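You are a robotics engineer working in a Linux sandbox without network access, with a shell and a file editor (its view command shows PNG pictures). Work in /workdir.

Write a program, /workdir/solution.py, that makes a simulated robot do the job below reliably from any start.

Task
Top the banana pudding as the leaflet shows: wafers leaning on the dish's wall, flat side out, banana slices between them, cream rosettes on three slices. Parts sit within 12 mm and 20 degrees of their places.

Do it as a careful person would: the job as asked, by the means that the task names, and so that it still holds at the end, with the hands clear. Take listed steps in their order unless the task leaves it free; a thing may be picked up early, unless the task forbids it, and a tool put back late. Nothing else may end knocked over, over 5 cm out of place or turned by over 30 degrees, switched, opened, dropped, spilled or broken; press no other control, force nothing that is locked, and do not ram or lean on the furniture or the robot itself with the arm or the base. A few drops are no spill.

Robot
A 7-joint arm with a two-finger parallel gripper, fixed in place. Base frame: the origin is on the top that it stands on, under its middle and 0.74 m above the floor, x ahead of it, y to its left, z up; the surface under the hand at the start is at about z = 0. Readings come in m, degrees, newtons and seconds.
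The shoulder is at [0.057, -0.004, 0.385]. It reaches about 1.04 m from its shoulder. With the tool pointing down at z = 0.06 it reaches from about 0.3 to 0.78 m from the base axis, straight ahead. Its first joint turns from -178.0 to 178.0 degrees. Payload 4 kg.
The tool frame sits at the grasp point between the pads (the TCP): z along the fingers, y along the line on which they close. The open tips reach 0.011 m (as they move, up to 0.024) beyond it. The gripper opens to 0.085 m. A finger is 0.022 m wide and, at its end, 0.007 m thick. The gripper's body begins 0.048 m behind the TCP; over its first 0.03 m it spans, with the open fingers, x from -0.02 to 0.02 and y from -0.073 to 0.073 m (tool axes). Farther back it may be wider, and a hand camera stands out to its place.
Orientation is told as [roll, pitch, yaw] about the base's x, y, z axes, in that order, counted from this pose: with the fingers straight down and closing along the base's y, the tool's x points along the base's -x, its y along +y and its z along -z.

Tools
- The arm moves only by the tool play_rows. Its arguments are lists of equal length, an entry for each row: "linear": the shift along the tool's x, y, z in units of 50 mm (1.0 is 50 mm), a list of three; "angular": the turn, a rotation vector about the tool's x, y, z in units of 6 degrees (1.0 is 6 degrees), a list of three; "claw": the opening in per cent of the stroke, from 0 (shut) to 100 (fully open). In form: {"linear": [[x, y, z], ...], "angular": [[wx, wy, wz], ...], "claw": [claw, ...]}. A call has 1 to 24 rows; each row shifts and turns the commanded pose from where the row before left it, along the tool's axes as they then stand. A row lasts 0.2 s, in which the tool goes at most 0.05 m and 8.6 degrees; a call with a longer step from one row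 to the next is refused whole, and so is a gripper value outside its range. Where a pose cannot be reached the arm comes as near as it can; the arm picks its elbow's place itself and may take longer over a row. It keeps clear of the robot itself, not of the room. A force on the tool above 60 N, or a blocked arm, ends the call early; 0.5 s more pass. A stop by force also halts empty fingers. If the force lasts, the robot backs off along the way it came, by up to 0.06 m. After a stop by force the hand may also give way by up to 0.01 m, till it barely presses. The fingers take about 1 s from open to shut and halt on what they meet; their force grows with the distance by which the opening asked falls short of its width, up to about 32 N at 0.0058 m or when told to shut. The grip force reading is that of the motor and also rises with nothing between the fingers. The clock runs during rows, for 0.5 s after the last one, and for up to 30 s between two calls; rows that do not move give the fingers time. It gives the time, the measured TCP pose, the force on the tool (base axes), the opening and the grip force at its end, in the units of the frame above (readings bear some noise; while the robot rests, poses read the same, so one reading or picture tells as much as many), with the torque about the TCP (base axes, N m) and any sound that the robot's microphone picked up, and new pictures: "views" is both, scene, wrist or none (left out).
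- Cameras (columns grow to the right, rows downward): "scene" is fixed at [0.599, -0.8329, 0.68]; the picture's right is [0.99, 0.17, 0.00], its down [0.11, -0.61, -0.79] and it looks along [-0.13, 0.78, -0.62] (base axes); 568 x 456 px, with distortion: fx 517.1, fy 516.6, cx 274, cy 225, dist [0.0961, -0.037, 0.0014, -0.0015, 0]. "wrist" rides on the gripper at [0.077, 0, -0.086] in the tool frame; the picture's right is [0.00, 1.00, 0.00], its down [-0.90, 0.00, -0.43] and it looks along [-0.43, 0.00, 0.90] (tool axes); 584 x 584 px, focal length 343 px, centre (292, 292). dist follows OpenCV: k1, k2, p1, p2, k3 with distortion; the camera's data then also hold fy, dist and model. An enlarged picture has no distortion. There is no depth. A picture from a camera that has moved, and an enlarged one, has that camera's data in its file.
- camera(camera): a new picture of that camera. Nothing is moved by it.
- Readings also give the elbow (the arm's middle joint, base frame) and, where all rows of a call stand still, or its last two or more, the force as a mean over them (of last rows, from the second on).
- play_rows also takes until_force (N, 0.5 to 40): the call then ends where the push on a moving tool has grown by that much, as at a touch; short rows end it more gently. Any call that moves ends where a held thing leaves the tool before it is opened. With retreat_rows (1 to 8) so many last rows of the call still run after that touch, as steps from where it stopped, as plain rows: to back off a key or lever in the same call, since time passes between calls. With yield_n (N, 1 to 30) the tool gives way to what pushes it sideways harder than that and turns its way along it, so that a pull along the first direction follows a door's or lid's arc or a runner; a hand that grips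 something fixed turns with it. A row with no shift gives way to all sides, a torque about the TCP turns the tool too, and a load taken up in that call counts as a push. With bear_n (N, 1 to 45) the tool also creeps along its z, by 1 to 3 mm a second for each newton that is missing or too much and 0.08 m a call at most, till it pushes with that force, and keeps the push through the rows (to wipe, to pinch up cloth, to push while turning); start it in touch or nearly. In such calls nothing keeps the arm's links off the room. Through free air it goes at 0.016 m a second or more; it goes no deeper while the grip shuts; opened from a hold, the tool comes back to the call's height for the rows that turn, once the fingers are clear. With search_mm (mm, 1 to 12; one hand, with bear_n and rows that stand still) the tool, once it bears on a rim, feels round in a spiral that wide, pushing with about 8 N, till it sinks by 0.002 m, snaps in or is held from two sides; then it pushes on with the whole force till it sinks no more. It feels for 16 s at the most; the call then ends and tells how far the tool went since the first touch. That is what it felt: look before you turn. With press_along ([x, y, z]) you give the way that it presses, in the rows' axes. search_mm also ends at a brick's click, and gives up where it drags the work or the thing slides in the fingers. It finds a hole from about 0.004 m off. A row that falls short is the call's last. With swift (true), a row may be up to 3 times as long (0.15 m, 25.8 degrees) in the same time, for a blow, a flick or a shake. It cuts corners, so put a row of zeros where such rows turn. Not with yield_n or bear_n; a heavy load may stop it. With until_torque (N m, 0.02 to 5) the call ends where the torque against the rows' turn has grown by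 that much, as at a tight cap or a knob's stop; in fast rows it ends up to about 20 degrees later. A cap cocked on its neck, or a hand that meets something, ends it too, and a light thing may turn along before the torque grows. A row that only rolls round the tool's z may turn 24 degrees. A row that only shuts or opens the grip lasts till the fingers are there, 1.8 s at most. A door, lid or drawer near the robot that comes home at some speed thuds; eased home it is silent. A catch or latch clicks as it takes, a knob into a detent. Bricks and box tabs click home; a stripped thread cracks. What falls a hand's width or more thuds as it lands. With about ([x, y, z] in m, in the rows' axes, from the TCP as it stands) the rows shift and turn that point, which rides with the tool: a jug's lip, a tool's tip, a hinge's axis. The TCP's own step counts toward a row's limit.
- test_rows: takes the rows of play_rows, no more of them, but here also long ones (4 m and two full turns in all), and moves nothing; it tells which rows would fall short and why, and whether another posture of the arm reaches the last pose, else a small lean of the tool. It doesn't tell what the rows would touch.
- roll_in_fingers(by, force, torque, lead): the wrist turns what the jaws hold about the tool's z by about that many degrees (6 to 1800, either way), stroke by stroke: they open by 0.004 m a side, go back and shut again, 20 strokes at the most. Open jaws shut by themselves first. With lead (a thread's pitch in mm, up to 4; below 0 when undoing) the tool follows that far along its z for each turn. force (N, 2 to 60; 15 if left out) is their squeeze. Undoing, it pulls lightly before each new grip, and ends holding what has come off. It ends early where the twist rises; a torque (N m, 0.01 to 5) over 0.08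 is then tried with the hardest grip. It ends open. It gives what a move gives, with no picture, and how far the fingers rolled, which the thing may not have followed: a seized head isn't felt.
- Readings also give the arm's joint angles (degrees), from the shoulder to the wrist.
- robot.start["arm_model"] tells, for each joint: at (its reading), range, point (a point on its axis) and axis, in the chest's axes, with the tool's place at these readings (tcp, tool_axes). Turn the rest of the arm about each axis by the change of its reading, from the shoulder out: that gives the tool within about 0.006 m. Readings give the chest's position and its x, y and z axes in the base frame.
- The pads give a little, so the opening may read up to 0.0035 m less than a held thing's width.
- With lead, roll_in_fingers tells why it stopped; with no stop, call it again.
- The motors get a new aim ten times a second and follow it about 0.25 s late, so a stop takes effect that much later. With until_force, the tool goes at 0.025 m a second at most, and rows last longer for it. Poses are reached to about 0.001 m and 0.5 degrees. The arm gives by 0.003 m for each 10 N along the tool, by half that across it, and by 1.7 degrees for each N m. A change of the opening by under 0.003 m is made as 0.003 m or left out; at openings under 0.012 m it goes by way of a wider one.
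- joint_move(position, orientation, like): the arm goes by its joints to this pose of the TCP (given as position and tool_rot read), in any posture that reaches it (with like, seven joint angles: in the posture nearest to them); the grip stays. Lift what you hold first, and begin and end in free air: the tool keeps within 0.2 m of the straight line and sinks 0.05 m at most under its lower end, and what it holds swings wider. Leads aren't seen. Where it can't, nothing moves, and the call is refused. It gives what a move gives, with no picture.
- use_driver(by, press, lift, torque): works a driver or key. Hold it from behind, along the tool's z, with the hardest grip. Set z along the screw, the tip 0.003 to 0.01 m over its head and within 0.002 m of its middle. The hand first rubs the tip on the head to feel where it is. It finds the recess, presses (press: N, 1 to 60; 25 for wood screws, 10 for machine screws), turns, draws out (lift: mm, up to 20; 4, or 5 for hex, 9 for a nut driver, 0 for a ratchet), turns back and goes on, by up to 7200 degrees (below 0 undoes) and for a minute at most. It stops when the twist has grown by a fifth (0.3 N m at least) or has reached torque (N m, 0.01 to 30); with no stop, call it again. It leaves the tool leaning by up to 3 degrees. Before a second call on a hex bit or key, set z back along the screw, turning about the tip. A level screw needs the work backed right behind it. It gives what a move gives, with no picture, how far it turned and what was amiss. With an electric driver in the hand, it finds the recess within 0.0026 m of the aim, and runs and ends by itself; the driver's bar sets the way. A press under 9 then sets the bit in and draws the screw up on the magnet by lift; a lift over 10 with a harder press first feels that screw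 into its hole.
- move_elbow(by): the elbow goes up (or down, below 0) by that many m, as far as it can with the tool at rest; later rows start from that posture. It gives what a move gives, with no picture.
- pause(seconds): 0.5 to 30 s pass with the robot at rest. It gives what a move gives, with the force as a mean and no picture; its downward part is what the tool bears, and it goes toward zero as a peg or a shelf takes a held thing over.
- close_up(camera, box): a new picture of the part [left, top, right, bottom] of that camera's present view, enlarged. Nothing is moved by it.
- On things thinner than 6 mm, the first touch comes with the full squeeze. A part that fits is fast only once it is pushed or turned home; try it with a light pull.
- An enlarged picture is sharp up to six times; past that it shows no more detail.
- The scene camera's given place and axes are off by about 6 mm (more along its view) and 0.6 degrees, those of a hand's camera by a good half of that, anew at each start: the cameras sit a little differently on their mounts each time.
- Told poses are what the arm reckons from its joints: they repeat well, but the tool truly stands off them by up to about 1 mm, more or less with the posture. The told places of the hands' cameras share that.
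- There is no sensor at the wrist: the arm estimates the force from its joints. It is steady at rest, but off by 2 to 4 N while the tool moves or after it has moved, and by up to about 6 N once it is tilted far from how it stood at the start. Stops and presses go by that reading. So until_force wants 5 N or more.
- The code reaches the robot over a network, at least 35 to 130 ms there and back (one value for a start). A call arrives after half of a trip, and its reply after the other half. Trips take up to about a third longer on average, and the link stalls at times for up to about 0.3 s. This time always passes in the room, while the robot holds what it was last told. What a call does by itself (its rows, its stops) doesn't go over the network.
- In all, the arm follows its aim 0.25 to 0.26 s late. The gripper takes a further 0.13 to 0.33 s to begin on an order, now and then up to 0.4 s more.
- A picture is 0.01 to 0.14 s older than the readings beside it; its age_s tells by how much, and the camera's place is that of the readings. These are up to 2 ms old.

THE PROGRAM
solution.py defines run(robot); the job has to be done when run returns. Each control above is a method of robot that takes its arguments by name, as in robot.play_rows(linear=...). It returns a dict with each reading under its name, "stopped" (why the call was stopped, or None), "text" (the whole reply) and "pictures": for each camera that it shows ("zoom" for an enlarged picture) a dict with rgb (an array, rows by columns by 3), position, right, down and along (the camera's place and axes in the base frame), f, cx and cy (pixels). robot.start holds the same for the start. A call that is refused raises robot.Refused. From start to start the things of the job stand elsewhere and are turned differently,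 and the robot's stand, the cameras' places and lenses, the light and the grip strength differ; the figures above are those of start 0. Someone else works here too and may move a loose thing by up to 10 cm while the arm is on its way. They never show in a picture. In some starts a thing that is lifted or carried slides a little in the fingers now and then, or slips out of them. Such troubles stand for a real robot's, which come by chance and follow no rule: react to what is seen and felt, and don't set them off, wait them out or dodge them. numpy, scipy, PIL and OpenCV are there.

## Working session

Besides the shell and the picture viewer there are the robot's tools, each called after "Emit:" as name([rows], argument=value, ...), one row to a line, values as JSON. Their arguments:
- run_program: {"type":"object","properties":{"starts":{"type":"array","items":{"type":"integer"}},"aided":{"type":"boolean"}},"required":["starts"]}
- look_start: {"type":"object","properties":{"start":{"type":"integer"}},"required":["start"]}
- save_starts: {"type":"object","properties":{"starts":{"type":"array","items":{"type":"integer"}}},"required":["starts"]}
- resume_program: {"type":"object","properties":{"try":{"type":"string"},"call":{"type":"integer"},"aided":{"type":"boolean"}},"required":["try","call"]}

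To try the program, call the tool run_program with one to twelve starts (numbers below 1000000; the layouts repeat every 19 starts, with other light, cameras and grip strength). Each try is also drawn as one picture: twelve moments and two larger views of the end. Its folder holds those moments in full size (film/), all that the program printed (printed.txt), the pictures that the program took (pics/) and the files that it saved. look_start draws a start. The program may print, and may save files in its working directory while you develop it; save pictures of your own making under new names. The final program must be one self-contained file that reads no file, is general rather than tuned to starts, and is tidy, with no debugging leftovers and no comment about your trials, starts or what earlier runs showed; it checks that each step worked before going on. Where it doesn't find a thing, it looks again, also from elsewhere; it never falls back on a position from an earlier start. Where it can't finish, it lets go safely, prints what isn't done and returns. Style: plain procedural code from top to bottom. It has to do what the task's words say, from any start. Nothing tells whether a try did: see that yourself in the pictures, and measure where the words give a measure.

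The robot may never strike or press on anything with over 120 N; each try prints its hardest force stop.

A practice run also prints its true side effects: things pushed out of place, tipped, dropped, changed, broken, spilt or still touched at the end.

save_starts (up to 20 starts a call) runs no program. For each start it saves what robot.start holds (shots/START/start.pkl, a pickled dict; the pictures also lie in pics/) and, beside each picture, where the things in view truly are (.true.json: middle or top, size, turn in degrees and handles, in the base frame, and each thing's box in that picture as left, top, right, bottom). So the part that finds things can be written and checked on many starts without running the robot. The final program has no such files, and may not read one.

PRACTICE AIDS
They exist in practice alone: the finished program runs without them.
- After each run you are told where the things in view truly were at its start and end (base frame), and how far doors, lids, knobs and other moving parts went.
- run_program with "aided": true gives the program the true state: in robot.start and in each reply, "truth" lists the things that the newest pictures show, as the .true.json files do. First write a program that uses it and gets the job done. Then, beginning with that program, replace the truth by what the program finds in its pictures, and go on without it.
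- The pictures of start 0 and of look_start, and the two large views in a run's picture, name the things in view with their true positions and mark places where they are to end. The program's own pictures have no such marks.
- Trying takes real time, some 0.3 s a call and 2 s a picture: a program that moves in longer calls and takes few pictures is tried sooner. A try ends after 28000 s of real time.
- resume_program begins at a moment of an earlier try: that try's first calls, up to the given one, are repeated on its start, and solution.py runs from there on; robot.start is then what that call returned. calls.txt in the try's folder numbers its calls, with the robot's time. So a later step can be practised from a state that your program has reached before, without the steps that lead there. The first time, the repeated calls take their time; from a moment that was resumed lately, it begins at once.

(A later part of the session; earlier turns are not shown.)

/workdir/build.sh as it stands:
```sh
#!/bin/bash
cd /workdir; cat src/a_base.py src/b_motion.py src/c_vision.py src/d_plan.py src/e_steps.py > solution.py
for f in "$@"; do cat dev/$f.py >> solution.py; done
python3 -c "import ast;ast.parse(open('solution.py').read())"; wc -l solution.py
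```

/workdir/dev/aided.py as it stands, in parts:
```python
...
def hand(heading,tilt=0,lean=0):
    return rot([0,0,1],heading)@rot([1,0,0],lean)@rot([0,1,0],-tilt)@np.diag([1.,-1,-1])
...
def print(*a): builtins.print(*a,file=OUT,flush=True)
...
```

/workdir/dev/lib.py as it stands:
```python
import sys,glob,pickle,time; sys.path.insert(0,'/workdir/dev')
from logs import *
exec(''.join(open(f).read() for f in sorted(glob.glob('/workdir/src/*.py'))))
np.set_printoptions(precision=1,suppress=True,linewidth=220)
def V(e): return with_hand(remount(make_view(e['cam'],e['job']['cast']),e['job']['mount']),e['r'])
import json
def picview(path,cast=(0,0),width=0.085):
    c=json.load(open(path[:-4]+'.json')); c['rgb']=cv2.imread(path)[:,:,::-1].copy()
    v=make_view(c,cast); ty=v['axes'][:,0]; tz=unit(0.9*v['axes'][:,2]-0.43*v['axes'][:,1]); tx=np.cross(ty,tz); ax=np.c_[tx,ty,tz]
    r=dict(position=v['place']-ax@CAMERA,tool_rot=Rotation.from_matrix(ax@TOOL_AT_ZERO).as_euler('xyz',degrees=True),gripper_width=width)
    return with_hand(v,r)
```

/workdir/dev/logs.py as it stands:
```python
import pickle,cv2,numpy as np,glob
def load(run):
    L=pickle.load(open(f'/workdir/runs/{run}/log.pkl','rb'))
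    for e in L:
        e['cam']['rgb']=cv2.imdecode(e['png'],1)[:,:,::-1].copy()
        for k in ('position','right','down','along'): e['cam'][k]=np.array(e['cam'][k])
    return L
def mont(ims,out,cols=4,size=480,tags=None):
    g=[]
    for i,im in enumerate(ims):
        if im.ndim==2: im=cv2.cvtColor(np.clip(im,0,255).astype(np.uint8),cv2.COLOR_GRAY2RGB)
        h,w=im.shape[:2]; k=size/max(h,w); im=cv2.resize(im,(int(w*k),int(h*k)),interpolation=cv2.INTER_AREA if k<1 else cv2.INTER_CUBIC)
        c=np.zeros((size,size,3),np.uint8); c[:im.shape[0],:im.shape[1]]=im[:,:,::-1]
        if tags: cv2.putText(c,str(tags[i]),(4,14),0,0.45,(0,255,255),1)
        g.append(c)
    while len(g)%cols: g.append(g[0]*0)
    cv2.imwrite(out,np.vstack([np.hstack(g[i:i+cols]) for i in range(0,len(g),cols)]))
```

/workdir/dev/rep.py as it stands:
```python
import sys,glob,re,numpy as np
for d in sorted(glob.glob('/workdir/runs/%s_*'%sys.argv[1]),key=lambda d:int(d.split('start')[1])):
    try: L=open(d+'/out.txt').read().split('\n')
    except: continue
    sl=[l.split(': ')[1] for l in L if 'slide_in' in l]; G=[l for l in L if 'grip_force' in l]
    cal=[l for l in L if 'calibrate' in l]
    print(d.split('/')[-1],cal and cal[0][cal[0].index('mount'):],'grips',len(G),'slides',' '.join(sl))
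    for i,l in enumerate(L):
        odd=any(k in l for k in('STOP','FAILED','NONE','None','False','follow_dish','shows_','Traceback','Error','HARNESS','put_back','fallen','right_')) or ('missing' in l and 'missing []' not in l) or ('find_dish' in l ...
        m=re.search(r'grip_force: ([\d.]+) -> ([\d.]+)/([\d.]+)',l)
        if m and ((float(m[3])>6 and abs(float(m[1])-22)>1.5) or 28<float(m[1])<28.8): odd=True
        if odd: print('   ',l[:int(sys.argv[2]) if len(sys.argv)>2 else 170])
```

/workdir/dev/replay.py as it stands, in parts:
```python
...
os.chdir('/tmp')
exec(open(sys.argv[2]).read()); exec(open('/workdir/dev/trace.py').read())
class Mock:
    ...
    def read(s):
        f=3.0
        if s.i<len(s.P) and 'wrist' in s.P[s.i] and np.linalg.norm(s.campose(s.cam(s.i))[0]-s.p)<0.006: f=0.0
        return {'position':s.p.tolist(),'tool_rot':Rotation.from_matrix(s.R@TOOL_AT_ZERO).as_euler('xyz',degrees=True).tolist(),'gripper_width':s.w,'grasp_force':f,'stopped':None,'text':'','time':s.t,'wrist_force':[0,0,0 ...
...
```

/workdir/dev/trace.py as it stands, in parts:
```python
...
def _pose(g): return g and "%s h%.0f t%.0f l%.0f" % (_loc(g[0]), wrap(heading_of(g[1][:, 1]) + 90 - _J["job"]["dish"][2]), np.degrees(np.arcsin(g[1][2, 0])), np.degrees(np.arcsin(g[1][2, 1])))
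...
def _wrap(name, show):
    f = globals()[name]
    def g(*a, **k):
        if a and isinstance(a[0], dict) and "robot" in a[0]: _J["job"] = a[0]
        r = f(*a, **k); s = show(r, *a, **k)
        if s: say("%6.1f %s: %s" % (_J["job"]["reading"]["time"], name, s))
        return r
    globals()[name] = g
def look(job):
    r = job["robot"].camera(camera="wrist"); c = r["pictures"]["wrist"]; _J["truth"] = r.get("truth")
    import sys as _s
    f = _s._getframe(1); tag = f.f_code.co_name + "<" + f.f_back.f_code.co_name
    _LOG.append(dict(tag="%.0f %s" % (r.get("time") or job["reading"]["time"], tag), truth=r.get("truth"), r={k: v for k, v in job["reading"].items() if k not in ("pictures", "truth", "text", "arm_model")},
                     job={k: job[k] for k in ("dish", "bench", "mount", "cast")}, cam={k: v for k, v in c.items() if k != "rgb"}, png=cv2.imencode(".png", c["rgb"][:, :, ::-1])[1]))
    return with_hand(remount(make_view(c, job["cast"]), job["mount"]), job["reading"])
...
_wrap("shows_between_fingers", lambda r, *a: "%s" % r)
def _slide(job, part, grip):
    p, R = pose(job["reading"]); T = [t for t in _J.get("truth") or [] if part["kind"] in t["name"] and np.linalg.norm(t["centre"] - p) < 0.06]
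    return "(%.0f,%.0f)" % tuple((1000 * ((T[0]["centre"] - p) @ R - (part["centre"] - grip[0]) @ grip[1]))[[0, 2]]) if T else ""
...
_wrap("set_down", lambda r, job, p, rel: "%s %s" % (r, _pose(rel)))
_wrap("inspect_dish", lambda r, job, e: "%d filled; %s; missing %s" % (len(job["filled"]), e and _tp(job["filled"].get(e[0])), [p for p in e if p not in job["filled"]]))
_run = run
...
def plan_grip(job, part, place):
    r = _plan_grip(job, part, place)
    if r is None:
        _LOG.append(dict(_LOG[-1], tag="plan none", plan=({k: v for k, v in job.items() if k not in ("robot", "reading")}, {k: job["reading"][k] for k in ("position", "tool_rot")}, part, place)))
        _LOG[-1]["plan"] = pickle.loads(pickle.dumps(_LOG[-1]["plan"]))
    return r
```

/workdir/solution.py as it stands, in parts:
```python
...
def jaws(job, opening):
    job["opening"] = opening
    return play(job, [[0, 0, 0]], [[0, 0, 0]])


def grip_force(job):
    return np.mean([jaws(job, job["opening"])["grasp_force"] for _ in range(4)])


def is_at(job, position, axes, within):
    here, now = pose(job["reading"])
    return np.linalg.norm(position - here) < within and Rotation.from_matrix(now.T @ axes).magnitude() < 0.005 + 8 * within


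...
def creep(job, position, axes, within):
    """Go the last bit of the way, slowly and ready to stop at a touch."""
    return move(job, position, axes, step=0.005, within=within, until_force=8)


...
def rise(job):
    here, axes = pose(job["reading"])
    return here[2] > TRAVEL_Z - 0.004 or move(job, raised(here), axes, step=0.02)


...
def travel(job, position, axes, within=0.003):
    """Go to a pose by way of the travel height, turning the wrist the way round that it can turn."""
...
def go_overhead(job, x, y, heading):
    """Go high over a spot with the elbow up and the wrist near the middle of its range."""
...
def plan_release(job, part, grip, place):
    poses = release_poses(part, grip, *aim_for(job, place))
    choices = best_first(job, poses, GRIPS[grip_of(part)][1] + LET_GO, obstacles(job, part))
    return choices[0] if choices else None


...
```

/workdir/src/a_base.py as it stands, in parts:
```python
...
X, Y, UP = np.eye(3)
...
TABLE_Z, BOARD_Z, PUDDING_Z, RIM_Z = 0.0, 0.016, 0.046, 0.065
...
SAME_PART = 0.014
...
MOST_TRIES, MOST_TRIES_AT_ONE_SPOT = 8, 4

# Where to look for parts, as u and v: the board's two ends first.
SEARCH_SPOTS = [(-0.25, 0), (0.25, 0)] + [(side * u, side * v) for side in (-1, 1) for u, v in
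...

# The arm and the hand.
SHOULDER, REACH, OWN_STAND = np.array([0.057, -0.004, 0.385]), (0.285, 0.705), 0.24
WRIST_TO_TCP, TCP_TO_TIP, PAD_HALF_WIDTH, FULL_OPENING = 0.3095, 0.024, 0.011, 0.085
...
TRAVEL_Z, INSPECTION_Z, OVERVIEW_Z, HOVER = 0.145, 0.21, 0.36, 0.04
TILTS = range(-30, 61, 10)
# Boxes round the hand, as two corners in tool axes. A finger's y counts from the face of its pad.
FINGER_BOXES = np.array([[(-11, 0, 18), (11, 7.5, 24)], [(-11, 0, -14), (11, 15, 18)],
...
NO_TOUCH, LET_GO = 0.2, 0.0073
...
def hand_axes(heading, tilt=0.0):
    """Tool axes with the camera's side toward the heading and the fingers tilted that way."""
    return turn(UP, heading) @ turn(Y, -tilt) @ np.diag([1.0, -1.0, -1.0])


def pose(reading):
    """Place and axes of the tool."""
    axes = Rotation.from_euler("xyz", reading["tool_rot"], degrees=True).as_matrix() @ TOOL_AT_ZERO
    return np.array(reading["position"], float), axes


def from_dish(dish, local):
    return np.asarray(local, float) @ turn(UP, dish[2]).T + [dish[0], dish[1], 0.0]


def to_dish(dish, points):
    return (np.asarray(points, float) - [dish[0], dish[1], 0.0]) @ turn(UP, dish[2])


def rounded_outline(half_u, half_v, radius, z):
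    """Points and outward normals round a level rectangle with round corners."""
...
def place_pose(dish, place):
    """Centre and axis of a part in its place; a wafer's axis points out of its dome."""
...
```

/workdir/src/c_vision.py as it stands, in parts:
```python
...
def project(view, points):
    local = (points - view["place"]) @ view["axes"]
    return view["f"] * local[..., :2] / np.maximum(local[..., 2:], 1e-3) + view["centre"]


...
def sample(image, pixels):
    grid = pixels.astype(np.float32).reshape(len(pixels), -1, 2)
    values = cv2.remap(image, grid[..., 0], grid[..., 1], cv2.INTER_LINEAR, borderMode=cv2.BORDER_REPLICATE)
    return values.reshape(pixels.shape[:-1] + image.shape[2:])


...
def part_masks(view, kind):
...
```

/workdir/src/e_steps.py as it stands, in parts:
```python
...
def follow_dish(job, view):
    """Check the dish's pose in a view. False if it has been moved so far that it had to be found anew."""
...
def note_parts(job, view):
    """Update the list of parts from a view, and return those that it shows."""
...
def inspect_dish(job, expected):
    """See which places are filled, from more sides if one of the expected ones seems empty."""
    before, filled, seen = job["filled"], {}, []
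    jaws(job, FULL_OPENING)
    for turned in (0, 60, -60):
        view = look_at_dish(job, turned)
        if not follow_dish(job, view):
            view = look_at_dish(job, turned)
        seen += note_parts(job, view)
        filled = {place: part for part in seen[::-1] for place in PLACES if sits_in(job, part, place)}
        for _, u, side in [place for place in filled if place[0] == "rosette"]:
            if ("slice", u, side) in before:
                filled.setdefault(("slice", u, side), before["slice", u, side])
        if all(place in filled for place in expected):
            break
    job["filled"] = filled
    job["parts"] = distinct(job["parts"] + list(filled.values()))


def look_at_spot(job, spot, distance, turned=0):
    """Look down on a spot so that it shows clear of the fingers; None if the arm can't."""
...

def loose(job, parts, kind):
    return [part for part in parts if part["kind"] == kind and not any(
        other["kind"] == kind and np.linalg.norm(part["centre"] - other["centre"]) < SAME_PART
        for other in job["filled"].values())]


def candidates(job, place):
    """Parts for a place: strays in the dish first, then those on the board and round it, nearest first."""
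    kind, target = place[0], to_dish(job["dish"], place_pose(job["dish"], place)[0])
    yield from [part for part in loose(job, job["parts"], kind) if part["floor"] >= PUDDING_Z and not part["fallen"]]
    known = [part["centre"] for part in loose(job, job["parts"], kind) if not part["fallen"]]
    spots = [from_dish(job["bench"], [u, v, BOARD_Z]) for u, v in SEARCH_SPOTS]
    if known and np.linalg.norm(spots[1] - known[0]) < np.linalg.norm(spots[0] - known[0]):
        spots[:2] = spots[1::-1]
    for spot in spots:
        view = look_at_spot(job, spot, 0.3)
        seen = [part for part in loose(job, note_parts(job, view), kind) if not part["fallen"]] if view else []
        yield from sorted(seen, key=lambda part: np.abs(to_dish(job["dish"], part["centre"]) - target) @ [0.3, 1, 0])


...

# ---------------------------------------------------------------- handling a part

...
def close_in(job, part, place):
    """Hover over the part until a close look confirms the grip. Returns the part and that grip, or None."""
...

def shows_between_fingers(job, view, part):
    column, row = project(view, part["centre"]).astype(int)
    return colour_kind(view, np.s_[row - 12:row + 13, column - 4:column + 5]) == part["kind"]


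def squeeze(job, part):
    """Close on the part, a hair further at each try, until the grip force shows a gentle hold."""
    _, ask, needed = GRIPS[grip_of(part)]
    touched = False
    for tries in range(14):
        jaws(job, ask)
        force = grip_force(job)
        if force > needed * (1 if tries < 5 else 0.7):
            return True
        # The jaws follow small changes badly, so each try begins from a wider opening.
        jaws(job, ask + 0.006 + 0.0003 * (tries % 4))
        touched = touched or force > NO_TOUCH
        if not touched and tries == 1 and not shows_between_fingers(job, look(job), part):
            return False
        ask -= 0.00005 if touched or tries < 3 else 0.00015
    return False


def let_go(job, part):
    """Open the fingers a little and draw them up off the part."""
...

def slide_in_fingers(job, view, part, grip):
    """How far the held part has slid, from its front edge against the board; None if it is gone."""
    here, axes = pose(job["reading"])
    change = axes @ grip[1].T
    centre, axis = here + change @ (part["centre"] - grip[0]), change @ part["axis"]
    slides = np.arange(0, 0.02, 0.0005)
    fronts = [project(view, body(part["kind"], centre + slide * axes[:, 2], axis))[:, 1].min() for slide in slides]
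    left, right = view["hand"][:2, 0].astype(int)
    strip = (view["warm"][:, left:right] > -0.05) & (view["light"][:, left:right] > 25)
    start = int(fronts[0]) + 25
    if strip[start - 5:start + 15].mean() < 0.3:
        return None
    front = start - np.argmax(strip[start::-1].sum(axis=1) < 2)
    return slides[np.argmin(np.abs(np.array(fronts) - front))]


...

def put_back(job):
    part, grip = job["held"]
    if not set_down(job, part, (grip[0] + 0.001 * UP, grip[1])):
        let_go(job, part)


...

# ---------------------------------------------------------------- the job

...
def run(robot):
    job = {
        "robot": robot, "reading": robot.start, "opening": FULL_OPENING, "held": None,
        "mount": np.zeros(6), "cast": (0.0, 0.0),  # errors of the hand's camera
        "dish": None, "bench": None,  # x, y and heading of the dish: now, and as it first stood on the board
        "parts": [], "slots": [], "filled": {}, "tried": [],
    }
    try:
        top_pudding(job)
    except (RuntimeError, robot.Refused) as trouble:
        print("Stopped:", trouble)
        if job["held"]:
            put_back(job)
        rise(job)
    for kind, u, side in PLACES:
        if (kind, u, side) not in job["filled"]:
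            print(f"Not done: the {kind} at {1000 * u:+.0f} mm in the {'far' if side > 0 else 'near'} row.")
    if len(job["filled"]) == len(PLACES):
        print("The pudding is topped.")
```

```bash
cd /workdir && python3 - <<'E'
def sub(path,a,b):
    s=open(path).read(); assert s.count(a)==1,(path,a,s.count(a)); open(path,'w').write(s.replace(a,b))
def between(path,a,b,new):
    s=open(path).read(); i=s.index(a); j=s.index(b,i); open(path,'w').write(s[:i]+new+s[j:])
between('src/a_base.py','# Where to look for parts','# The arm and the hand.','''# Where to look for parts, as u and v: the board's two ends, and views that overlap all over it.
BOARD_ENDS = [(-0.25, 0), (0.25, 0)]
SEARCH_SPOTS = [(u, v) for u in (-0.42, -0.27, -0.12, 0.12, 0.27, 0.42) for v in (-0.13, 0.1)]

''')
E='src/e_steps.py'
between(E,'def candidates(','# ---------------------------------------------------------------- handling a part','''def choose_known_part(job, parts, place):
    """Of these parts, the nearest to the place's row that can be brought there."""
    target = to_dish(job["dish"], place_pose(job["dish"], place)[0])
    for part in sorted(parts, key=lambda part: np.abs(to_dish(job["dish"], part["centre"]) - target) @ [0.3, 1, 0]):
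        tried = sum(np.linalg.norm(part["centre"] - centre) < SAME_PART for centre in job["tried"])
        if tried < MOST_TRIES_AT_ONE_SPOT and not part["fallen"] and plan_grip(job, part, place):
            return part
    return None


def choose_part(job, place):
    """A part for the place: a stray in the dish, or else one on the board or round it."""
    known = loose(job, place[0])
    part = choose_known_part(job, [part for part in known if part["floor"] >= PUDDING_Z], place)
    last_seen = ([part["centre"] for part in known if not part["fallen"]] + job["tried"][::-1] + [SHOULDER])[0]
    for spots in (BOARD_ENDS, SEARCH_SPOTS):
        spots = from_dish(job["bench"], [(u, v, BOARD_Z) for u, v in spots])
        for spot in sorted(spots, key=lambda spot: np.linalg.norm(spot - last_seen)):
            if part:
                return part
            view = look_at_spot(job, spot, 0.3)
            if view:
                note_parts(job, view)
                part = choose_known_part(job, loose(job, place[0]), place)
    return part


''')
between(E,'def loose(','def choose_known_part(','''def loose(job, kind):
    """The known parts of a kind that fill no place."""
    placed = [part["centre"] for part in job["filled"].values() if part["kind"] == kind]
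    return [part for part in job["parts"] if part["kind"] == kind
            and all(np.linalg.norm(part["centre"] - centre) > SAME_PART for centre in placed)]


''')
sub(E,'''    jaws(job, FULL_OPENING)
    for turned in (0, 60, -60):''','''    jaws(job, FULL_OPENING)
    if abs(job["reading"]["joint angles"][2]) > MOST_ELBOW_SWING:
        go_overhead(job, *job["dish"])
    for turned in (0, 60, -60):''')
sub('src/a_base.py','TILTS = range(-30, 61, 10)\n','TILTS, MOST_ELBOW_SWING = range(-30, 61, 10), 40\n')
between(E,'def slide_in_fingers(','# ---------------------------------------------------------------- the job','''def still_held(job):
    """Whether the part is in the fingers: by the grip force or, in doubt, by sight against the board."""
    if job["reading"]["grasp_force"] > 2 * NO_TOUCH or grip_force(job) > 1.5 * NO_TOUCH:
        return True
    part, grip = job["held"]
    travel(job, from_dish(job["dish"], [-0.12, 0, TRAVEL_Z]), hand_axes(job["dish"][2]))
    here, axes = pose(job["reading"])
    carried = dict(part, centre=here + axes @ grip[1].T @ (part["centre"] - grip[0]))
    if not shows_between_fingers(job, carried):
        job["held"] = None
    return job["held"] is not None


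def approach_dish(job):
    """Stop over the near end of the dish to see that it still stands where it did."""
    for _ in range(3):
        dish = job["dish"]
        u = np.clip(to_dish(dish, pose(job["reading"])[0])[0], -0.12, 0.04)
        travel(job, from_dish(dish, [u, 0, TRAVEL_Z]), hand_axes(dish[2]))
        if follow_dish(job, look(job)) and np.linalg.norm(job["dish"][:2] - dish[:2]) < 0.01:
            return
    raise RuntimeError("the dish can't be approached")


def set_down(job, release):
    """Lower the held part to a pose of the hand and let go, unless it is lost or meets something well before."""
    position, axes = release
    above = position + 0.025 * UP
    if not (travel(job, above, axes, within=0.0015) and still_held(job)):
        return
    if is_at(job, above, axes, 0.004) or travel(job, above, axes, within=0.0015):
        creep(job, position, axes, 0.001)
    if is_at(job, position, axes, 0.006):
        let_go(job, job["held"][0])


def put_back(job):
    """If a part is still held, return it to where it was taken."""
    if job["held"]:
        position, axes = job["held"][1]
        set_down(job, (position + 0.001 * UP, axes))
    if job["held"]:
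        let_go(job, job["held"][0])


def bring(job, part, place):
    """Take a part to its place, or as far as that goes well."""
    closed_in = close_in(job, part, place)
    if closed_in is None:
        return
    part, grip = closed_in
    if not (creep(job, *grip, 0.0005) and squeeze(job, part)):
        let_go(job, part)
        return
    job["held"] = part, grip
    job["parts"] = [other for other in job["parts"] if other is not part]
    if rise(job) and still_held(job):
        approach_dish(job)
        release = plan_release(job, part, grip, place)
        if release:
            set_down(job, release)
    put_back(job)


''')
sub(E,'''def shows_between_fingers(job, view, part):
    column''','''def shows_between_fingers(job, part):
    view = look(job)
    column''')
sub(E,'shows_between_fingers(job, look(job), part)','shows_between_fingers(job, part)')
sub(E,'''        if job["held"]:
            put_back(job)
        rise(job)''','''        put_back(job)
        rise(job)''')
T='dev/trace.py'
between(T,'def _slide(','_wrap("inspect_dish"','''def _slide(job):
    if not job["held"]: return ""
    part, grip = job["held"]
    p, R = pose(job["reading"]); T = [t for t in _J.get("truth") or [] if part["kind"] in t["name"] and np.linalg.norm(t["centre"] - p) < 0.06]
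    return "(%.0f,%.0f)" % tuple((1000 * ((T[0]["centre"] - p) @ R - (part["centre"] - grip[0]) @ grip[1]))[[0, 2]]) if T else "(?)"
_wrap("approach_dish", lambda r, job: "slide %s" % _slide(job))
_wrap("still_held", lambda r, job: "%s %.2f" % (r, job["reading"]["grasp_force"]))
_wrap("set_down", lambda r, job, rel: "%s %s" % (job["held"] is None, _pose(rel)))
_wrap("go_overhead", lambda r, job, *a: "%s" % job["reading"]["joint angles"])
''')
sub('dev/rep.py',"sl=[l.split(': ')[1] for l in L if 'slide_in' in l]","sl=[l.split('slide ')[1] for l in L if 'approach_dish' in l]; sl=[s for s in sl if not re.fullmatch(r'\\(-?[01],-?[01]\\)|\\(\\?\\)',s)]")
sub('dev/rep.py',"'grips',len(G),","'grips',len(G),'resets',sum('go_overhead' in l for l in L)-1,")
E
./build.sh trace && python3 -m pyflakes solution.py 2>/dev/null | head
```

```text
1010 solution.py
```

Emit:
run_program(starts=[104,105,106,107,108,109], aided=true)

```text
start 104: the program ran to its end; ended at 693 s after 580 calls; force stops 0; side effects: none; picture: runs/025_start104/film.png
truly, at the start (base frame, m): large wafer middle [0.05, 0.375, 0.034], turned 0.0 degrees; thick banana slice middle [0.56, 0.225, 0.022], turned 0.0 degrees; large wafer middle [0.125, 0.375, 0.034], turned 0.0 degrees; thick banana slice middle [0.63, 0.225, 0.022], turned 55.0 degrees; large wafer middle [0.2, 0.375, 0.034], turned 0.0 degrees; thick banana slice middle [0.7, 0.225, 0.022], turned 110.0 degrees; large wafer middle [0.05, 0.275, 0.034], turned 0.0 degrees; thick banana slice middle [0.548, 0.302, 0.022], turned 33.0 degrees; large wafer middle [0.125, 0.275, 0.034], turned 0.0 degrees; thick banana slice middle [0.63, 0.3, 0.022], turned -140.0 degrees; large wafer middle [0.2, 0.275,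 0.034], turned 0.0 degrees; thick banana slice middle [0.7, 0.3, 0.022], turned -85.0 degrees; frozen cream rosette middle [0.546, 0.396, 0.028], turned -3.0 degrees; frozen cream rosette middle [0.63, 0.395, 0.028], turned 0.0 degrees; frozen cream rosette middle [0.7, 0.395, 0.028], turned 0.0 degrees; pudding dish middle [0.38, 0.325, 0.041], turned 0.0 degrees
truly, at the end (base frame, m): large wafer middle [0.329, 0.389, 0.065], turned 0.0 degrees; thick banana slice middle [0.381, 0.303, 0.052], turned 45.0 degrees; large wafer middle [0.379, 0.389, 0.065], turned 0.0 degrees; thick banana slice middle [0.431, 0.346, 0.052], turned 8.0 degrees; large wafer middle [0.43, 0.389, 0.064], turned 0.0 degrees; thick banana slice middle [0.43, 0.303, 0.052], turned 154.0 degrees; large wafer middle [0.329, 0.26, 0.065], turned 4.0 degrees; thick banana slice middle [0.33, 0.347, 0.052], turned -13.0 degrees; large wafer middle [0.38, 0.26, 0.065], turned 0.0 degrees; thick banana slice middle [0.331, 0.303, 0.052], turned -94.0 degrees; large wafer middle [0.431, 0.26, 0.064], turned 0.0 degrees; thick banana slice middle [0.381, 0.347, 0.052], turned -40.0 degrees; frozen cream rosette middle [0.432, 0.345, 0.069], turned 9.0 degrees; frozen cream rosette middle [0.331, 0.346, 0.069], turned 0.0 degrees; frozen cream rosette middle [0.381, 0.301, 0.069], turned -26.0 degrees; pudding dish middle [0.38, 0.325, 0.041], turned 0.0 degrees
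The pudding is topped.

start 105: the program ran to its end; ended at 630 s after 495 calls; force stops 0; side effects: none; picture: runs/025_start105/film.png
truly, at the start (base frame, m): large wafer middle [0.15, 0.325, 0.034], turned 0.0 degrees; thick banana slice middle [0.66, 0.175, 0.022], turned 0.0 degrees; large wafer middle [0.225, 0.325, 0.034], turned 0.0 degrees; thick banana slice middle [0.73, 0.175, 0.022], turned 55.0 degrees; large wafer middle [0.3, 0.325, 0.034], turned 0.0 degrees; thick banana slice middle [0.814, 0.172, 0.022], turned -33.0 degrees; large wafer middle [0.15, 0.225, 0.034], turned 0.0 degrees; thick banana slice middle [0.66, 0.25, 0.022], turned 165.0 degrees; large wafer middle [0.225, 0.225, 0.034], turned 0.0 degrees; thick banana slice middle [0.73, 0.25, 0.022], turned -140.0 degrees; large wafer middle [0.3, 0.225, 0.034], turned 0.0 degrees; thick banana slice middle [0.82, 0.26, 0.022], turned 126.0 degrees; frozen cream rosette middle [0.66, 0.345, 0.028], turned 0.0 degrees; frozen cream rosette middle [0.73, 0.345, 0.028], turned 0.0 degrees; frozen cream rosette middle [0.8, 0.345, 0.028], turned 0.0 degrees; pudding dish middle [0.48, 0.275, 0.041], turned 0.0 degrees
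truly, at the end (base frame, m): large wafer middle [0.429, 0.339, 0.065], turned 0.0 degrees; thick banana slice middle [0.48, 0.252, 0.052], turned 50.0 degrees; large wafer middle [0.48, 0.339, 0.065], turned 0.0 degrees; thick banana slice middle [0.53, 0.296, 0.052], turned 9.0 degrees; large wafer middle [0.529, 0.339, 0.065], turned 0.0 degrees; thick banana slice middle [0.531, 0.252, 0.052], turned -87.0 degrees; large wafer middle [0.429, 0.21, 0.065], turned -10.0 degrees; thick banana slice middle [0.431, 0.296, 0.052], turned 120.0 degrees; large wafer middle [0.48, 0.211, 0.065], turned -6.0 degrees; thick banana slice middle [0.43, 0.252, 0.052], turned 170.0 degrees; large wafer middle [0.529, 0.211, 0.064], turned -1.0 degrees; thick banana slice middle [0.48, 0.295, 0.052], turned 65.0 degrees; frozen cream rosette middle [0.431, 0.297, 0.069], turned 1.0 degrees; frozen cream rosette middle [0.482, 0.251, 0.069], turned -25.0 degrees; frozen cream rosette middle [0.53, 0.295, 0.069], turned 10.0 degrees; pudding dish middle [0.48, 0.275, 0.041], turned 0.0 degrees
The pudding is topped.

start 106: the program ran to its end; ended at 1600 s after 1259 calls; force stops 0; side effects: none; picture: runs/025_start106/film.png
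truly, at the start (base frame, m): large wafer middle [0.336, 0.194, 0.034], turned -45.0 degrees; thick banana slice middle [0.59, -0.272, 0.022], turned -45.0 degrees; large wafer middle [0.389, 0.141, 0.034], turned -45.0 degrees; thick banana slice middle [0.64, -0.322, 0.022], turned 10.0 degrees; large wafer middle [0.442, 0.088, 0.034], turned -45.0 degrees; thick banana slice middle [0.689, -0.371, 0.022], turned 65.0 degrees; large wafer middle [0.265, 0.124, 0.034], turned -45.0 degrees; thick banana slice middle [0.643, -0.219, 0.022], turned 120.0 degrees; large wafer middle [0.318, 0.071, 0.034], turned -45.0 degrees; thick banana slice middle [0.693, -0.269, 0.022], turned 175.0 degrees; large wafer middle [0.371, 0.018, 0.034], turned -45.0 degrees; thick banana slice middle [0.733, -0.32, 0.022], turned 60.0 degrees; frozen cream rosette middle [0.711, -0.152, 0.028], turned -45.0 degrees; frozen cream rosette middle [0.76, -0.202, 0.028], turned -45.0 degrees; frozen cream rosette middle [0.81, -0.251, 0.028], turned -45.0 degrees; pudding dish middle [0.534, -0.074, 0.041], turned -45.0 degrees
truly, at the end (base frame, m): large wafer middle [0.563, -0.11, 0.051], turned -46.0 degrees; thick banana slice middle [0.519, -0.091, 0.052], turned 5.0 degrees; large wafer middle [0.589, -0.083, 0.051], turned -47.0 degrees; thick banana slice middle [0.637, -0.324, 0.022], turned 7.0 degrees; large wafer middle [0.614, -0.063, 0.065], turned -45.0 degrees; thick banana slice middle [0.689, -0.371, 0.022], turned 65.0 degrees; large wafer middle [0.573, -0.039, 0.065], turned 124.0 degrees; thick banana slice middle [0.513, -0.025, 0.052], turned 120.0 degrees; large wafer middle [0.578, -0.028, 0.064], turned 115.0 degrees; thick banana slice middle [0.483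, -0.055, 0.052], turned 125.0 degrees; large wafer middle [0.612, -0.094, 0.056], turned 108.0 degrees; thick banana slice middle [0.548, -0.061, 0.052], turned 58.0 degrees; frozen cream rosette middle [0.711, -0.152, 0.028], turned -45.0 degrees; frozen cream rosette middle [0.76, -0.202, 0.028], turned -45.0 degrees; frozen cream rosette middle [0.81, -0.251, 0.028], turned -45.0 degrees; pudding dish middle [0.534, -0.074, 0.041], turned -45.0 degrees
Stopped: the dish is not to be seen
Not done: the wafer at +50 mm in the far row.
Not done: the wafer at +0 mm in the far row.
Not done: the wafer at -50 mm in the far row.
Not done: the wafer at +50 mm in the near row.
Not done: the wafer at +0 mm in the near row.
Not done: the wafer at -50 mm in the near row.
Not done: the slice at +50 mm in the far row.
Not done: the slice at +50 mm in the near row.
Not done: the rosette at -50 mm in the far row.
Not done: the rosette at +0 mm in the near row.
Not done: the rosette at +50 mm in the far row.

start 107: the program ran to its end; ended at 696 s after 603 calls; force stops 0; side effects: none; picture: runs/025_start107/film.png
truly, at the start (base frame, m): large wafer middle [0.336, 0.194, 0.034], turned -45.0 degrees; thick banana slice middle [0.59, -0.272, 0.022], turned -45.0 degrees; large wafer middle [0.389, 0.141, 0.034], turned -45.0 degrees; thick banana slice middle [0.64, -0.322, 0.022], turned 10.0 degrees; large wafer middle [0.442, 0.088, 0.034], turned -45.0 degrees; thick banana slice middle [0.672, -0.369, 0.022], turned -24.0 degrees; large wafer middle [0.265, 0.124, 0.034], turned -45.0 degrees; thick banana slice middle [0.643, -0.219, 0.022], turned 120.0 degrees; large wafer middle [0.318, 0.071, 0.034], turned -45.0 degrees; thick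 banana slice middle [0.706, -0.273, 0.022], turned 138.0 degrees; large wafer middle [0.371, 0.018, 0.034], turned -45.0 degrees; thick banana slice middle [0.728, -0.314, 0.022], turned -41.0 degrees; frozen cream rosette middle [0.711, -0.152, 0.028], turned -45.0 degrees; frozen cream rosette middle [0.786, -0.199, 0.028], turned -57.0 degrees; frozen cream rosette middle [0.81, -0.251, 0.028], turned -45.0 degrees; pudding dish middle [0.534, -0.074, 0.041], turned -45.0 degrees
truly, at the end (base frame, m): large wafer middle [0.543, 0.007, 0.065], turned -45.0 degrees; thick banana slice middle [0.518, -0.091, 0.052], turned 0.0 degrees; large wafer middle [0.579, -0.028, 0.065], turned -45.0 degrees; thick banana slice middle [0.584, -0.095, 0.052], turned -36.0 degrees; large wafer middle [0.614, -0.063, 0.065], turned -45.0 degrees; thick banana slice middle [0.553, -0.126, 0.052], turned 23.0 degrees; large wafer middle [0.452, -0.084, 0.065], turned -55.0 degrees; thick banana slice middle [0.515, -0.025, 0.052], turned 75.0 degrees; large wafer middle [0.487, -0.119, 0.065], turned -49.0 degrees; thick banana slice middle [0.483, -0.054, 0.052], turned -178.0 degrees; large wafer middle [0.523, -0.154, 0.065], turned -45.0 degrees; thick banana slice middle [0.549, -0.06, 0.052], turned 1.0 degrees; frozen cream rosette middle [0.515, -0.025, 0.069], turned -44.0 degrees; frozen cream rosette middle [0.584, -0.095, 0.069], turned -64.0 degrees; frozen cream rosette middle [0.52, -0.092, 0.069], turned -40.0 degrees; pudding dish middle [0.534, -0.074, 0.041], turned -45.0 degrees
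The pudding is topped.

start 108: the program ran to its end; ended at 599 s after 512 calls; force stops 0; side effects: none; picture: runs/025_start108/film.png
truly, at the start (base frame, m): large wafer middle [0.336, 0.194, 0.034], turned -45.0 degrees; thick banana slice middle [0.59, -0.272, 0.022], turned -45.0 degrees; large wafer middle [0.389, 0.141, 0.034], turned -45.0 degrees; thick banana slice middle [0.64, -0.322, 0.022], turned 10.0 degrees; large wafer middle [0.442, 0.088, 0.034], turned -45.0 degrees; thick banana slice middle [0.683, -0.355, 0.022], turned -27.0 degrees; large wafer middle [0.265, 0.124, 0.034], turned -45.0 degrees; thick banana slice middle [0.643, -0.219, 0.022], turned 120.0 degrees; large wafer middle [0.318, 0.071, 0.034], turned -45.0 degrees; thick banana slice middle [0.693, -0.269, 0.022], turned 175.0 degrees; large wafer middle [0.371, 0.018, 0.034], turned -45.0 degrees; thick banana slice middle [0.742, -0.318, 0.022], turned -130.0 degrees; frozen cream rosette middle [0.689, -0.156, 0.028], turned -160.0 degrees; frozen cream rosette middle [0.76, -0.202, 0.028], turned -45.0 degrees; frozen cream rosette middle [0.81, -0.251, 0.028], turned -45.0 degrees; pudding dish middle [0.534, -0.074, 0.041], turned -45.0 degrees
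truly, at the end (base frame, m): large wafer middle [0.544, 0.007, 0.065], turned -45.0 degrees; thick banana slice middle [0.519, -0.089, 0.052], turned 0.0 degrees; large wafer middle [0.579, -0.028, 0.064], turned -45.0 degrees; thick banana slice middle [0.585, -0.093, 0.052], turned -36.0 degrees; large wafer middle [0.615, -0.064, 0.065], turned -45.0 degrees; thick banana slice middle [0.554, -0.125, 0.052], turned -76.0 degrees; large wafer middle [0.452, -0.084, 0.065], turned -56.0 degrees; thick banana slice middle [0.515, -0.023, 0.052], turned 165.0 degrees; large wafer middle [0.488, -0.12, 0.065], turned -49.0 degrees; thick banana slice middle [0.484, -0.055, 0.052], turned -140.0 degrees; large wafer middle [0.523, -0.154, 0.065], turned -45.0 degrees; thick banana slice middle [0.55, -0.059, 0.052], turned -80.0 degrees; frozen cream rosette middle [0.516, -0.024, 0.069], turned -159.0 degrees; frozen cream rosette middle [0.519, -0.09, 0.069], turned -50.0 degrees; frozen cream rosette middle [0.585, -0.094, 0.069], turned -40.0 degrees; pudding dish middle [0.534, -0.074, 0.041], turned -45.0 degrees
The pudding is topped.

start 109: the program ran to its end; ended at 669 s after 584 calls; force stops 0; side effects: none; picture: runs/025_start109/film.png
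truly, at the start (base frame, m): large wafer middle [0.336, 0.194, 0.034], turned -45.0 degrees; thick banana slice middle [0.59, -0.272, 0.022], turned -45.0 degrees; large wafer middle [0.389, 0.141, 0.034], turned -45.0 degrees; thick banana slice middle [0.64, -0.322, 0.022], turned 10.0 degrees; large wafer middle [0.442, 0.088, 0.034], turned -45.0 degrees; thick banana slice middle [0.689, -0.371, 0.022], turned 65.0 degrees; large wafer middle [0.265, 0.124, 0.034], turned -45.0 degrees; thick banana slice middle [0.643, -0.219, 0.022], turned 120.0 degrees; large wafer middle [0.318, 0.071, 0.034], turned -45.0 degrees; thick banana slice middle [0.693, -0.269, 0.022], turned 175.0 degrees; large wafer middle [0.371, 0.018, 0.034], turned -45.0 degrees; thick banana slice middle [0.742, -0.318, 0.022], turned -130.0 degrees; frozen cream rosette middle [0.712, -0.125, 0.028], turned -127.0 degrees; frozen cream rosette middle [0.76, -0.202, 0.028], turned -45.0 degrees; frozen cream rosette middle [0.83, -0.257, 0.028], turned -19.0 degrees; pudding dish middle [0.534, -0.074, 0.041], turned -45.0 degrees
truly, at the end (base frame, m): large wafer middle [0.543, 0.007, 0.064], turned -45.0 degrees; thick banana slice middle [0.518, -0.09, 0.052], turned 0.0 degrees; large wafer middle [0.579, -0.028, 0.065], turned -45.0 degrees; thick banana slice middle [0.585, -0.094, 0.052], turned -36.0 degrees; large wafer middle [0.615, -0.064, 0.065], turned -45.0 degrees; thick banana slice middle [0.556, -0.126, 0.052], turned 114.0 degrees; large wafer middle [0.452, -0.084, 0.065], turned -56.0 degrees; thick banana slice middle [0.515, -0.023, 0.052], turned 74.0 degrees; large wafer middle [0.488, -0.12, 0.065], turned -50.0 degrees; thick banana slice middle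 [0.484, -0.055, 0.052], turned -140.0 degrees; large wafer middle [0.524, -0.155, 0.065], turned -45.0 degrees; thick banana slice middle [0.55, -0.059, 0.052], turned -85.0 degrees; frozen cream rosette middle [0.514, -0.025, 0.069], turned -125.0 degrees; frozen cream rosette middle [0.519, -0.088, 0.069], turned -50.0 degrees; frozen cream rosette middle [0.587, -0.094, 0.069], turned -25.0 degrees; pudding dish middle [0.534, -0.074, 0.041], turned -45.0 degrees
The pudding is topped.
```

```bash
cd /workdir && python3 dev/rep.py 025 130 | awk '/^025/{n=0} {if(n++<9)print}'; echo; grep -v "grip_force\|go_overhead" runs/025_start106/out.txt | cut -c1-190 | head -42
```

```text
025_start104 mount [-1.  -1.5  2.8  4.   4.5  3. ] cast [ 1.9 -0.2] grips 33 resets 2 slides 
      13.4 find_dish: [379.2 324.8  -0.1]
     237.1 move: FAILED to [-335.2  -50.1   64.6] h-0 t10 l-0 at [-334.8  -49.9   67.9] h-0 t10 l0 [112.9, 44.4, 12.5, 137.9, 51.4, 1.
     252.3 inspect_dish: 5 filled; None; missing [('wafer', -0.05, -1)]
     444.4 shows_between_fingers: True
     459.8 grip_force: 28.75 -> 29.3/0.05
     465.3 grip_force: 28.60 -> 28.5/1.18
     582.5 see_again: rosette[165.8  71.1  28. ] ax[  0.   0. 100.] m0.55 -> None true-seen [42.8 52.6  0. ] tilt 0
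     582.5 close_in: ('rosette', -0.05, 1) None
025_start105 mount [-2.4  2.9  3.4  4.9  2.   0.7] cast [14.2  6.7] grips 25 resets 3 slides 
      11.7 find_dish: [481.5 272.   -0. ]
025_start106 mount [ -0.1   1.    4.6 -12.9   4.3  -0.9] cast [-12.9  -7.4] grips 56 resets 11 slides 
       8.6 find_dish: [537.9 -78.8 -45.2]
      70.5 inspect_dish: 0 filled; None; missing [('wafer', 0.05, 1)]
      98.8 play: STOP stopped in row 6: the force on the tool changed by as much as was aske F[-0.9 -0.7  1.3] [ 50.6  78.  105.2] h0 
      98.8 move: FAILED to [49.9 79.4 93.6] h0 t0 l27 at [ 50.6  78.  105.2] h0 t-0 l27 [3.2, 68.9, -1.1, 50.7, 18.5, 82.0, -54.9]
      98.8 set_down: False [49.9 79.4 93.6] h0 t0 l27
     109.5 shows_between_fingers: False
     109.5 still_held: False 0.10
     119.7 inspect_dish: 0 filled; None; missing [('wafer', 0.05, 1)]
025_start107 mount [ 0.5  0.2 -5.9  2.8 -0.3  3.4] cast [-0.4 -1.3] grips 39 resets 2 slides (-2,-0) (-2,-0)
       9.3 find_dish: [531.9 -71.8 -44.8]
     325.4 play: STOP stopped in row 1: the held thing left the tool; the commanded pose is  F[0.7 1.1 1.1] [179.6 -25.3  41. ] h-0 t0
     333.2 grip_force: 28.75 -> 29.0/0.27
     338.9 grip_force: 28.70 -> 29.0/0.10
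     344.1 grip_force: 28.65 -> 28.7/0.65
     471.8 shows_between_fingers: True
     486.7 grip_force: 28.75 -> 28.7/1.12
     651.0 see_again: rosette[267.1  89.3  28. ] ax[  0.   0. 100.] m0.42 -> None true-seen [-52.2  39.8   0. ] tilt 0
025_start108 mount [-0.6 -4.2  4.3  1.3  4.6  0.6] cast [ 1.4 -2. ] grips 29 resets 2 slides 
       9.0 find_dish: [533.3 -72.2 -45.1]
025_start109 mount [-0.5 -0.7 -4.2  0.4 -2.  -2.3] cast [5.7 1.9] grips 39 resets 2 slides (-2,1)
       8.1 find_dish: [531.7 -72.7 -45. ]
     456.8 grip_force: 28.75 -> 29.2/0.12
     462.2 grip_force: 28.70 -> 29.2/0.05
     467.6 grip_force: 28.65 -> 28.8/1.10

   8.6 find_dish: [537.9 -78.8 -45.2]
  24.1 calibrate: [532.9 -74.9 -45. ] mount [ -0.1   1.    4.6 -12.9   4.3  -0.9] cast [-12.9  -7.4]
  26.1 inspect_dish: 0 filled; []; missing []
  33.2 see_again: wafer[-179.3   49.2   34.6] ax[   0. -100.    0.] m0.99 -> wafer[-180.7   49.3   34.6] ax[   0. -100.    0.] m0.69 true-seen [ 1.3  1.7 -0.6] tilt 90
  34.3 close_in: ('wafer', 0.05, 1) [-180.7   49.7   65.1] h0 t0 l0
  50.0 still_held: True 2.50
  52.1 approach_dish: slide (1,1)
  55.1 still_held: True 2.80
  60.4 set_down: True [50.2 79.5 93.6] h0 t0 l27
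  70.5 inspect_dish: 0 filled; None; missing [('wafer', 0.05, 1)]
  77.3 see_again: wafer[-254.5   49.    34.6] ax[   0. -100.    0.] m0.96 -> wafer[-254.2   49.8   34.6] ax[  -0. -100.    0.] m0.54 true-seen [-0.2  1.2 -0.6] tilt 90
  78.4 close_in: ('wafer', 0.05, 1) [-254.2   50.2   65.1] h0 t0 l0
  92.5 still_held: True 2.90
  94.0 approach_dish: slide (-1,-0)
  97.0 still_held: True 2.90
  98.8 play: STOP stopped in row 6: the force on the tool changed by as much as was aske F[-0.9 -0.7  1.3] [ 50.6  78.  105.2] h0 t-0 l27 []
  98.8 move: FAILED to [49.9 79.4 93.6] h0 t0 l27 at [ 50.6  78.  105.2] h0 t-0 l27 [3.2, 68.9, -1.1, 50.7, 18.5, 82.0, -54.9]
  98.8 set_down: False [49.9 79.4 93.6] h0 t0 l27
 109.5 shows_between_fingers: False
 109.5 still_held: False 0.10
 109.5 set_down: True [-254.2   50.2   66.1] h0 t0 l0
 119.7 inspect_dish: 0 filled; None; missing [('wafer', 0.05, 1)]
 126.6 see_again: wafer[-329.4   49.5   34.6] ax[   0. -100.    0.] m0.69 -> wafer[-329.2   49.9   34.6] ax[  -0. -100.    0.] m0.56 true-seen [-0.1  1.1 -0.6] tilt 90
 127.7 close_in: ('wafer', 0.05, 1) [-329.2   50.3   65.1] h0 t0 l0
 141.8 still_held: True 2.00
 143.8 approach_dish: slide (-1,0)
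 147.7 still_held: True 5.20
 148.9 play: STOP stopped in row 3: the force on the tool changed by as much as was aske F[-0.2  0.9  2.8] [ 50.1  80.5 117.4] h-0 t0 l27 []
 148.9 move: FAILED to [49.9 79.5 93.6] h0 t-0 l27 at [ 50.1  80.5 117.4] h-0 t0 l27 [0.9, 68.4, -8.6, 50.3, 25.2, 84.3, -58.2]
 148.9 set_down: False [49.9 79.5 93.6] h0 t-0 l27
 149.9 play: STOP stopped in row 3: the held thing left the tool; the commanded pose is  F[-0.1  1.5  0. ] [ 49.   80.  144.7] h-0 t0 l27 []
 161.2 shows_between_fingers: False
 161.2 still_held: False 0.00
 161.2 set_down: True [-329.2   50.3   66.1] h-0 t0 l0
 171.4 inspect_dish: 0 filled; None; missing [('wafer', 0.05, 1)]
 178.5 see_again: wafer[-180.2  -48.9   34.6] ax[ -0. 100.   0.] m0.67 -> wafer[-179.2  -49.5   34.6] ax[  0. 100.   0.] m0.54 true-seen [-1.   0.7 -0.6] tilt 90
 179.6 close_in: ('wafer', 0.05, 1) [-179.2  -49.9   65.1] h0 t0 l-0
 187.8 still_held: True 4.90
 188.9 approach_dish: slide (-0,0)
 196.4 still_held: True 4.60
 198.1 play: STOP stopped in row 6: the force on the tool changed by as much as was aske F[-1.1 -0.5  2.2] [ 50.5  78.8 105.4] h180 t-0 l-27 []
 198.1 move: FAILED to [50.  79.7 93.6] h-180 t0 l-27 at [ 50.5  78.8 105.4] h180 t-0 l-27 [-11.7, 77.7, -50.4, 49.1, 61.4, 96.8, 107.4]
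```

View /workdir/runs/025_start106/film.png

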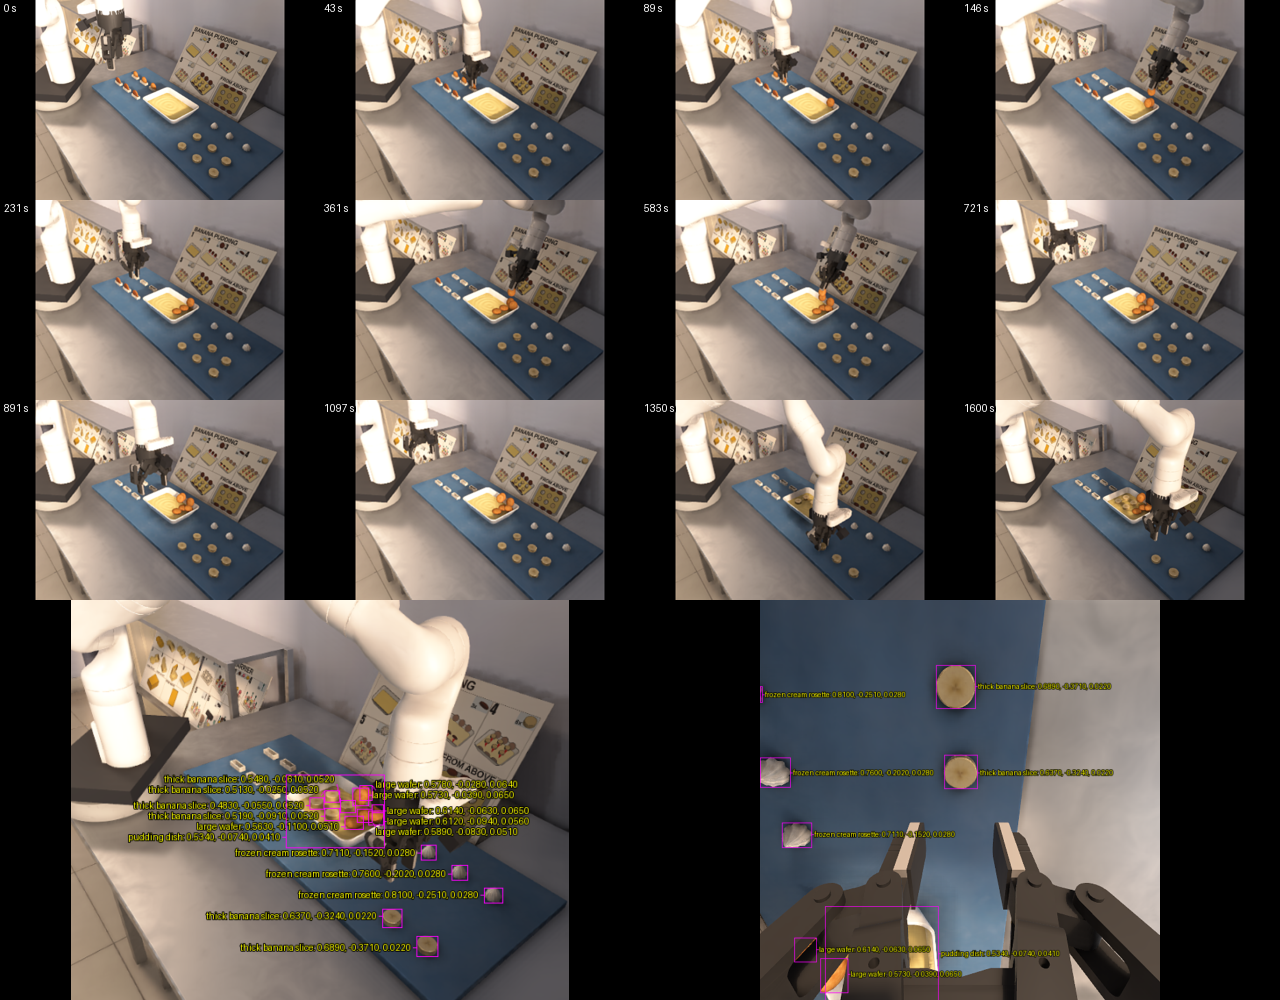

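```bash
cd /workdir && cat > /tmp/t9.py <<'E'
import sys; sys.path.insert(0,'/workdir/dev')
from lib import *
L=load('025_start106')
E=[e for e in L if 'inspect' in e['tag'] or 'calib' in e['tag'] or 'look_at_dish' in e['tag']]
print([e['tag'][:22] for e in L[:16]])
ims=[]
for e in [L[2],L[10],L[11]]:
    e=dict(e,job=L[10]['job']); v=V(e); ims+= [v['rgb'].astype(np.uint8), part_masks(v,'wafer')[0]*255.]
    pud=project(v, from_dish(e['job']['dish'], rounded_outline(0.06, 0.04, 0.01, PUDDING_Z)[0])); print(np.percentile(sample(v['rgb'],pud),[5,50,95],axis=0).tolist())
mont(ims[0::2]+ims[1::2],'/tmp/m.png',3,480)
E
python3 /tmp/t9.py
```

```text
['7 find_dish<g', '9 look_at_dish<find_di', '12 look_at_dish<calibr', '17 look_at_dish<calibr', '21 look_at_dish<calibr', '24 look_at_dish<calibr', '26 look_at_dish<inspec', '29 look_at_spot<choose', '33 see_again<g', '52 approach_dish<g', '64 look_at_dish<inspec', '66 look_at_dish<inspec', '70 look_at_dish<inspec', '73 look_at_spot<choose', '77 see_again<g', '94 approach_dish<g']
[[169.23984375, 141.32353515625, 79.713330078125], [228.73388671875, 214.982421875, 139.365234375], [233.665283203125, 229.6060546875, 172.19609375]]
[[168.4740234375, 138.9025390625, 76.8431640625], [237.5234375, 221.3125, 141.556640625], [242.5287109375, 240.25029296875, 176.06000976562498]]
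[[175.95615234375, 145.6421875, 80.8234375], [238.140625, 223.9921875, 143.185546875], [243.11484375, 240.501171875, 179.1052734375]]
```

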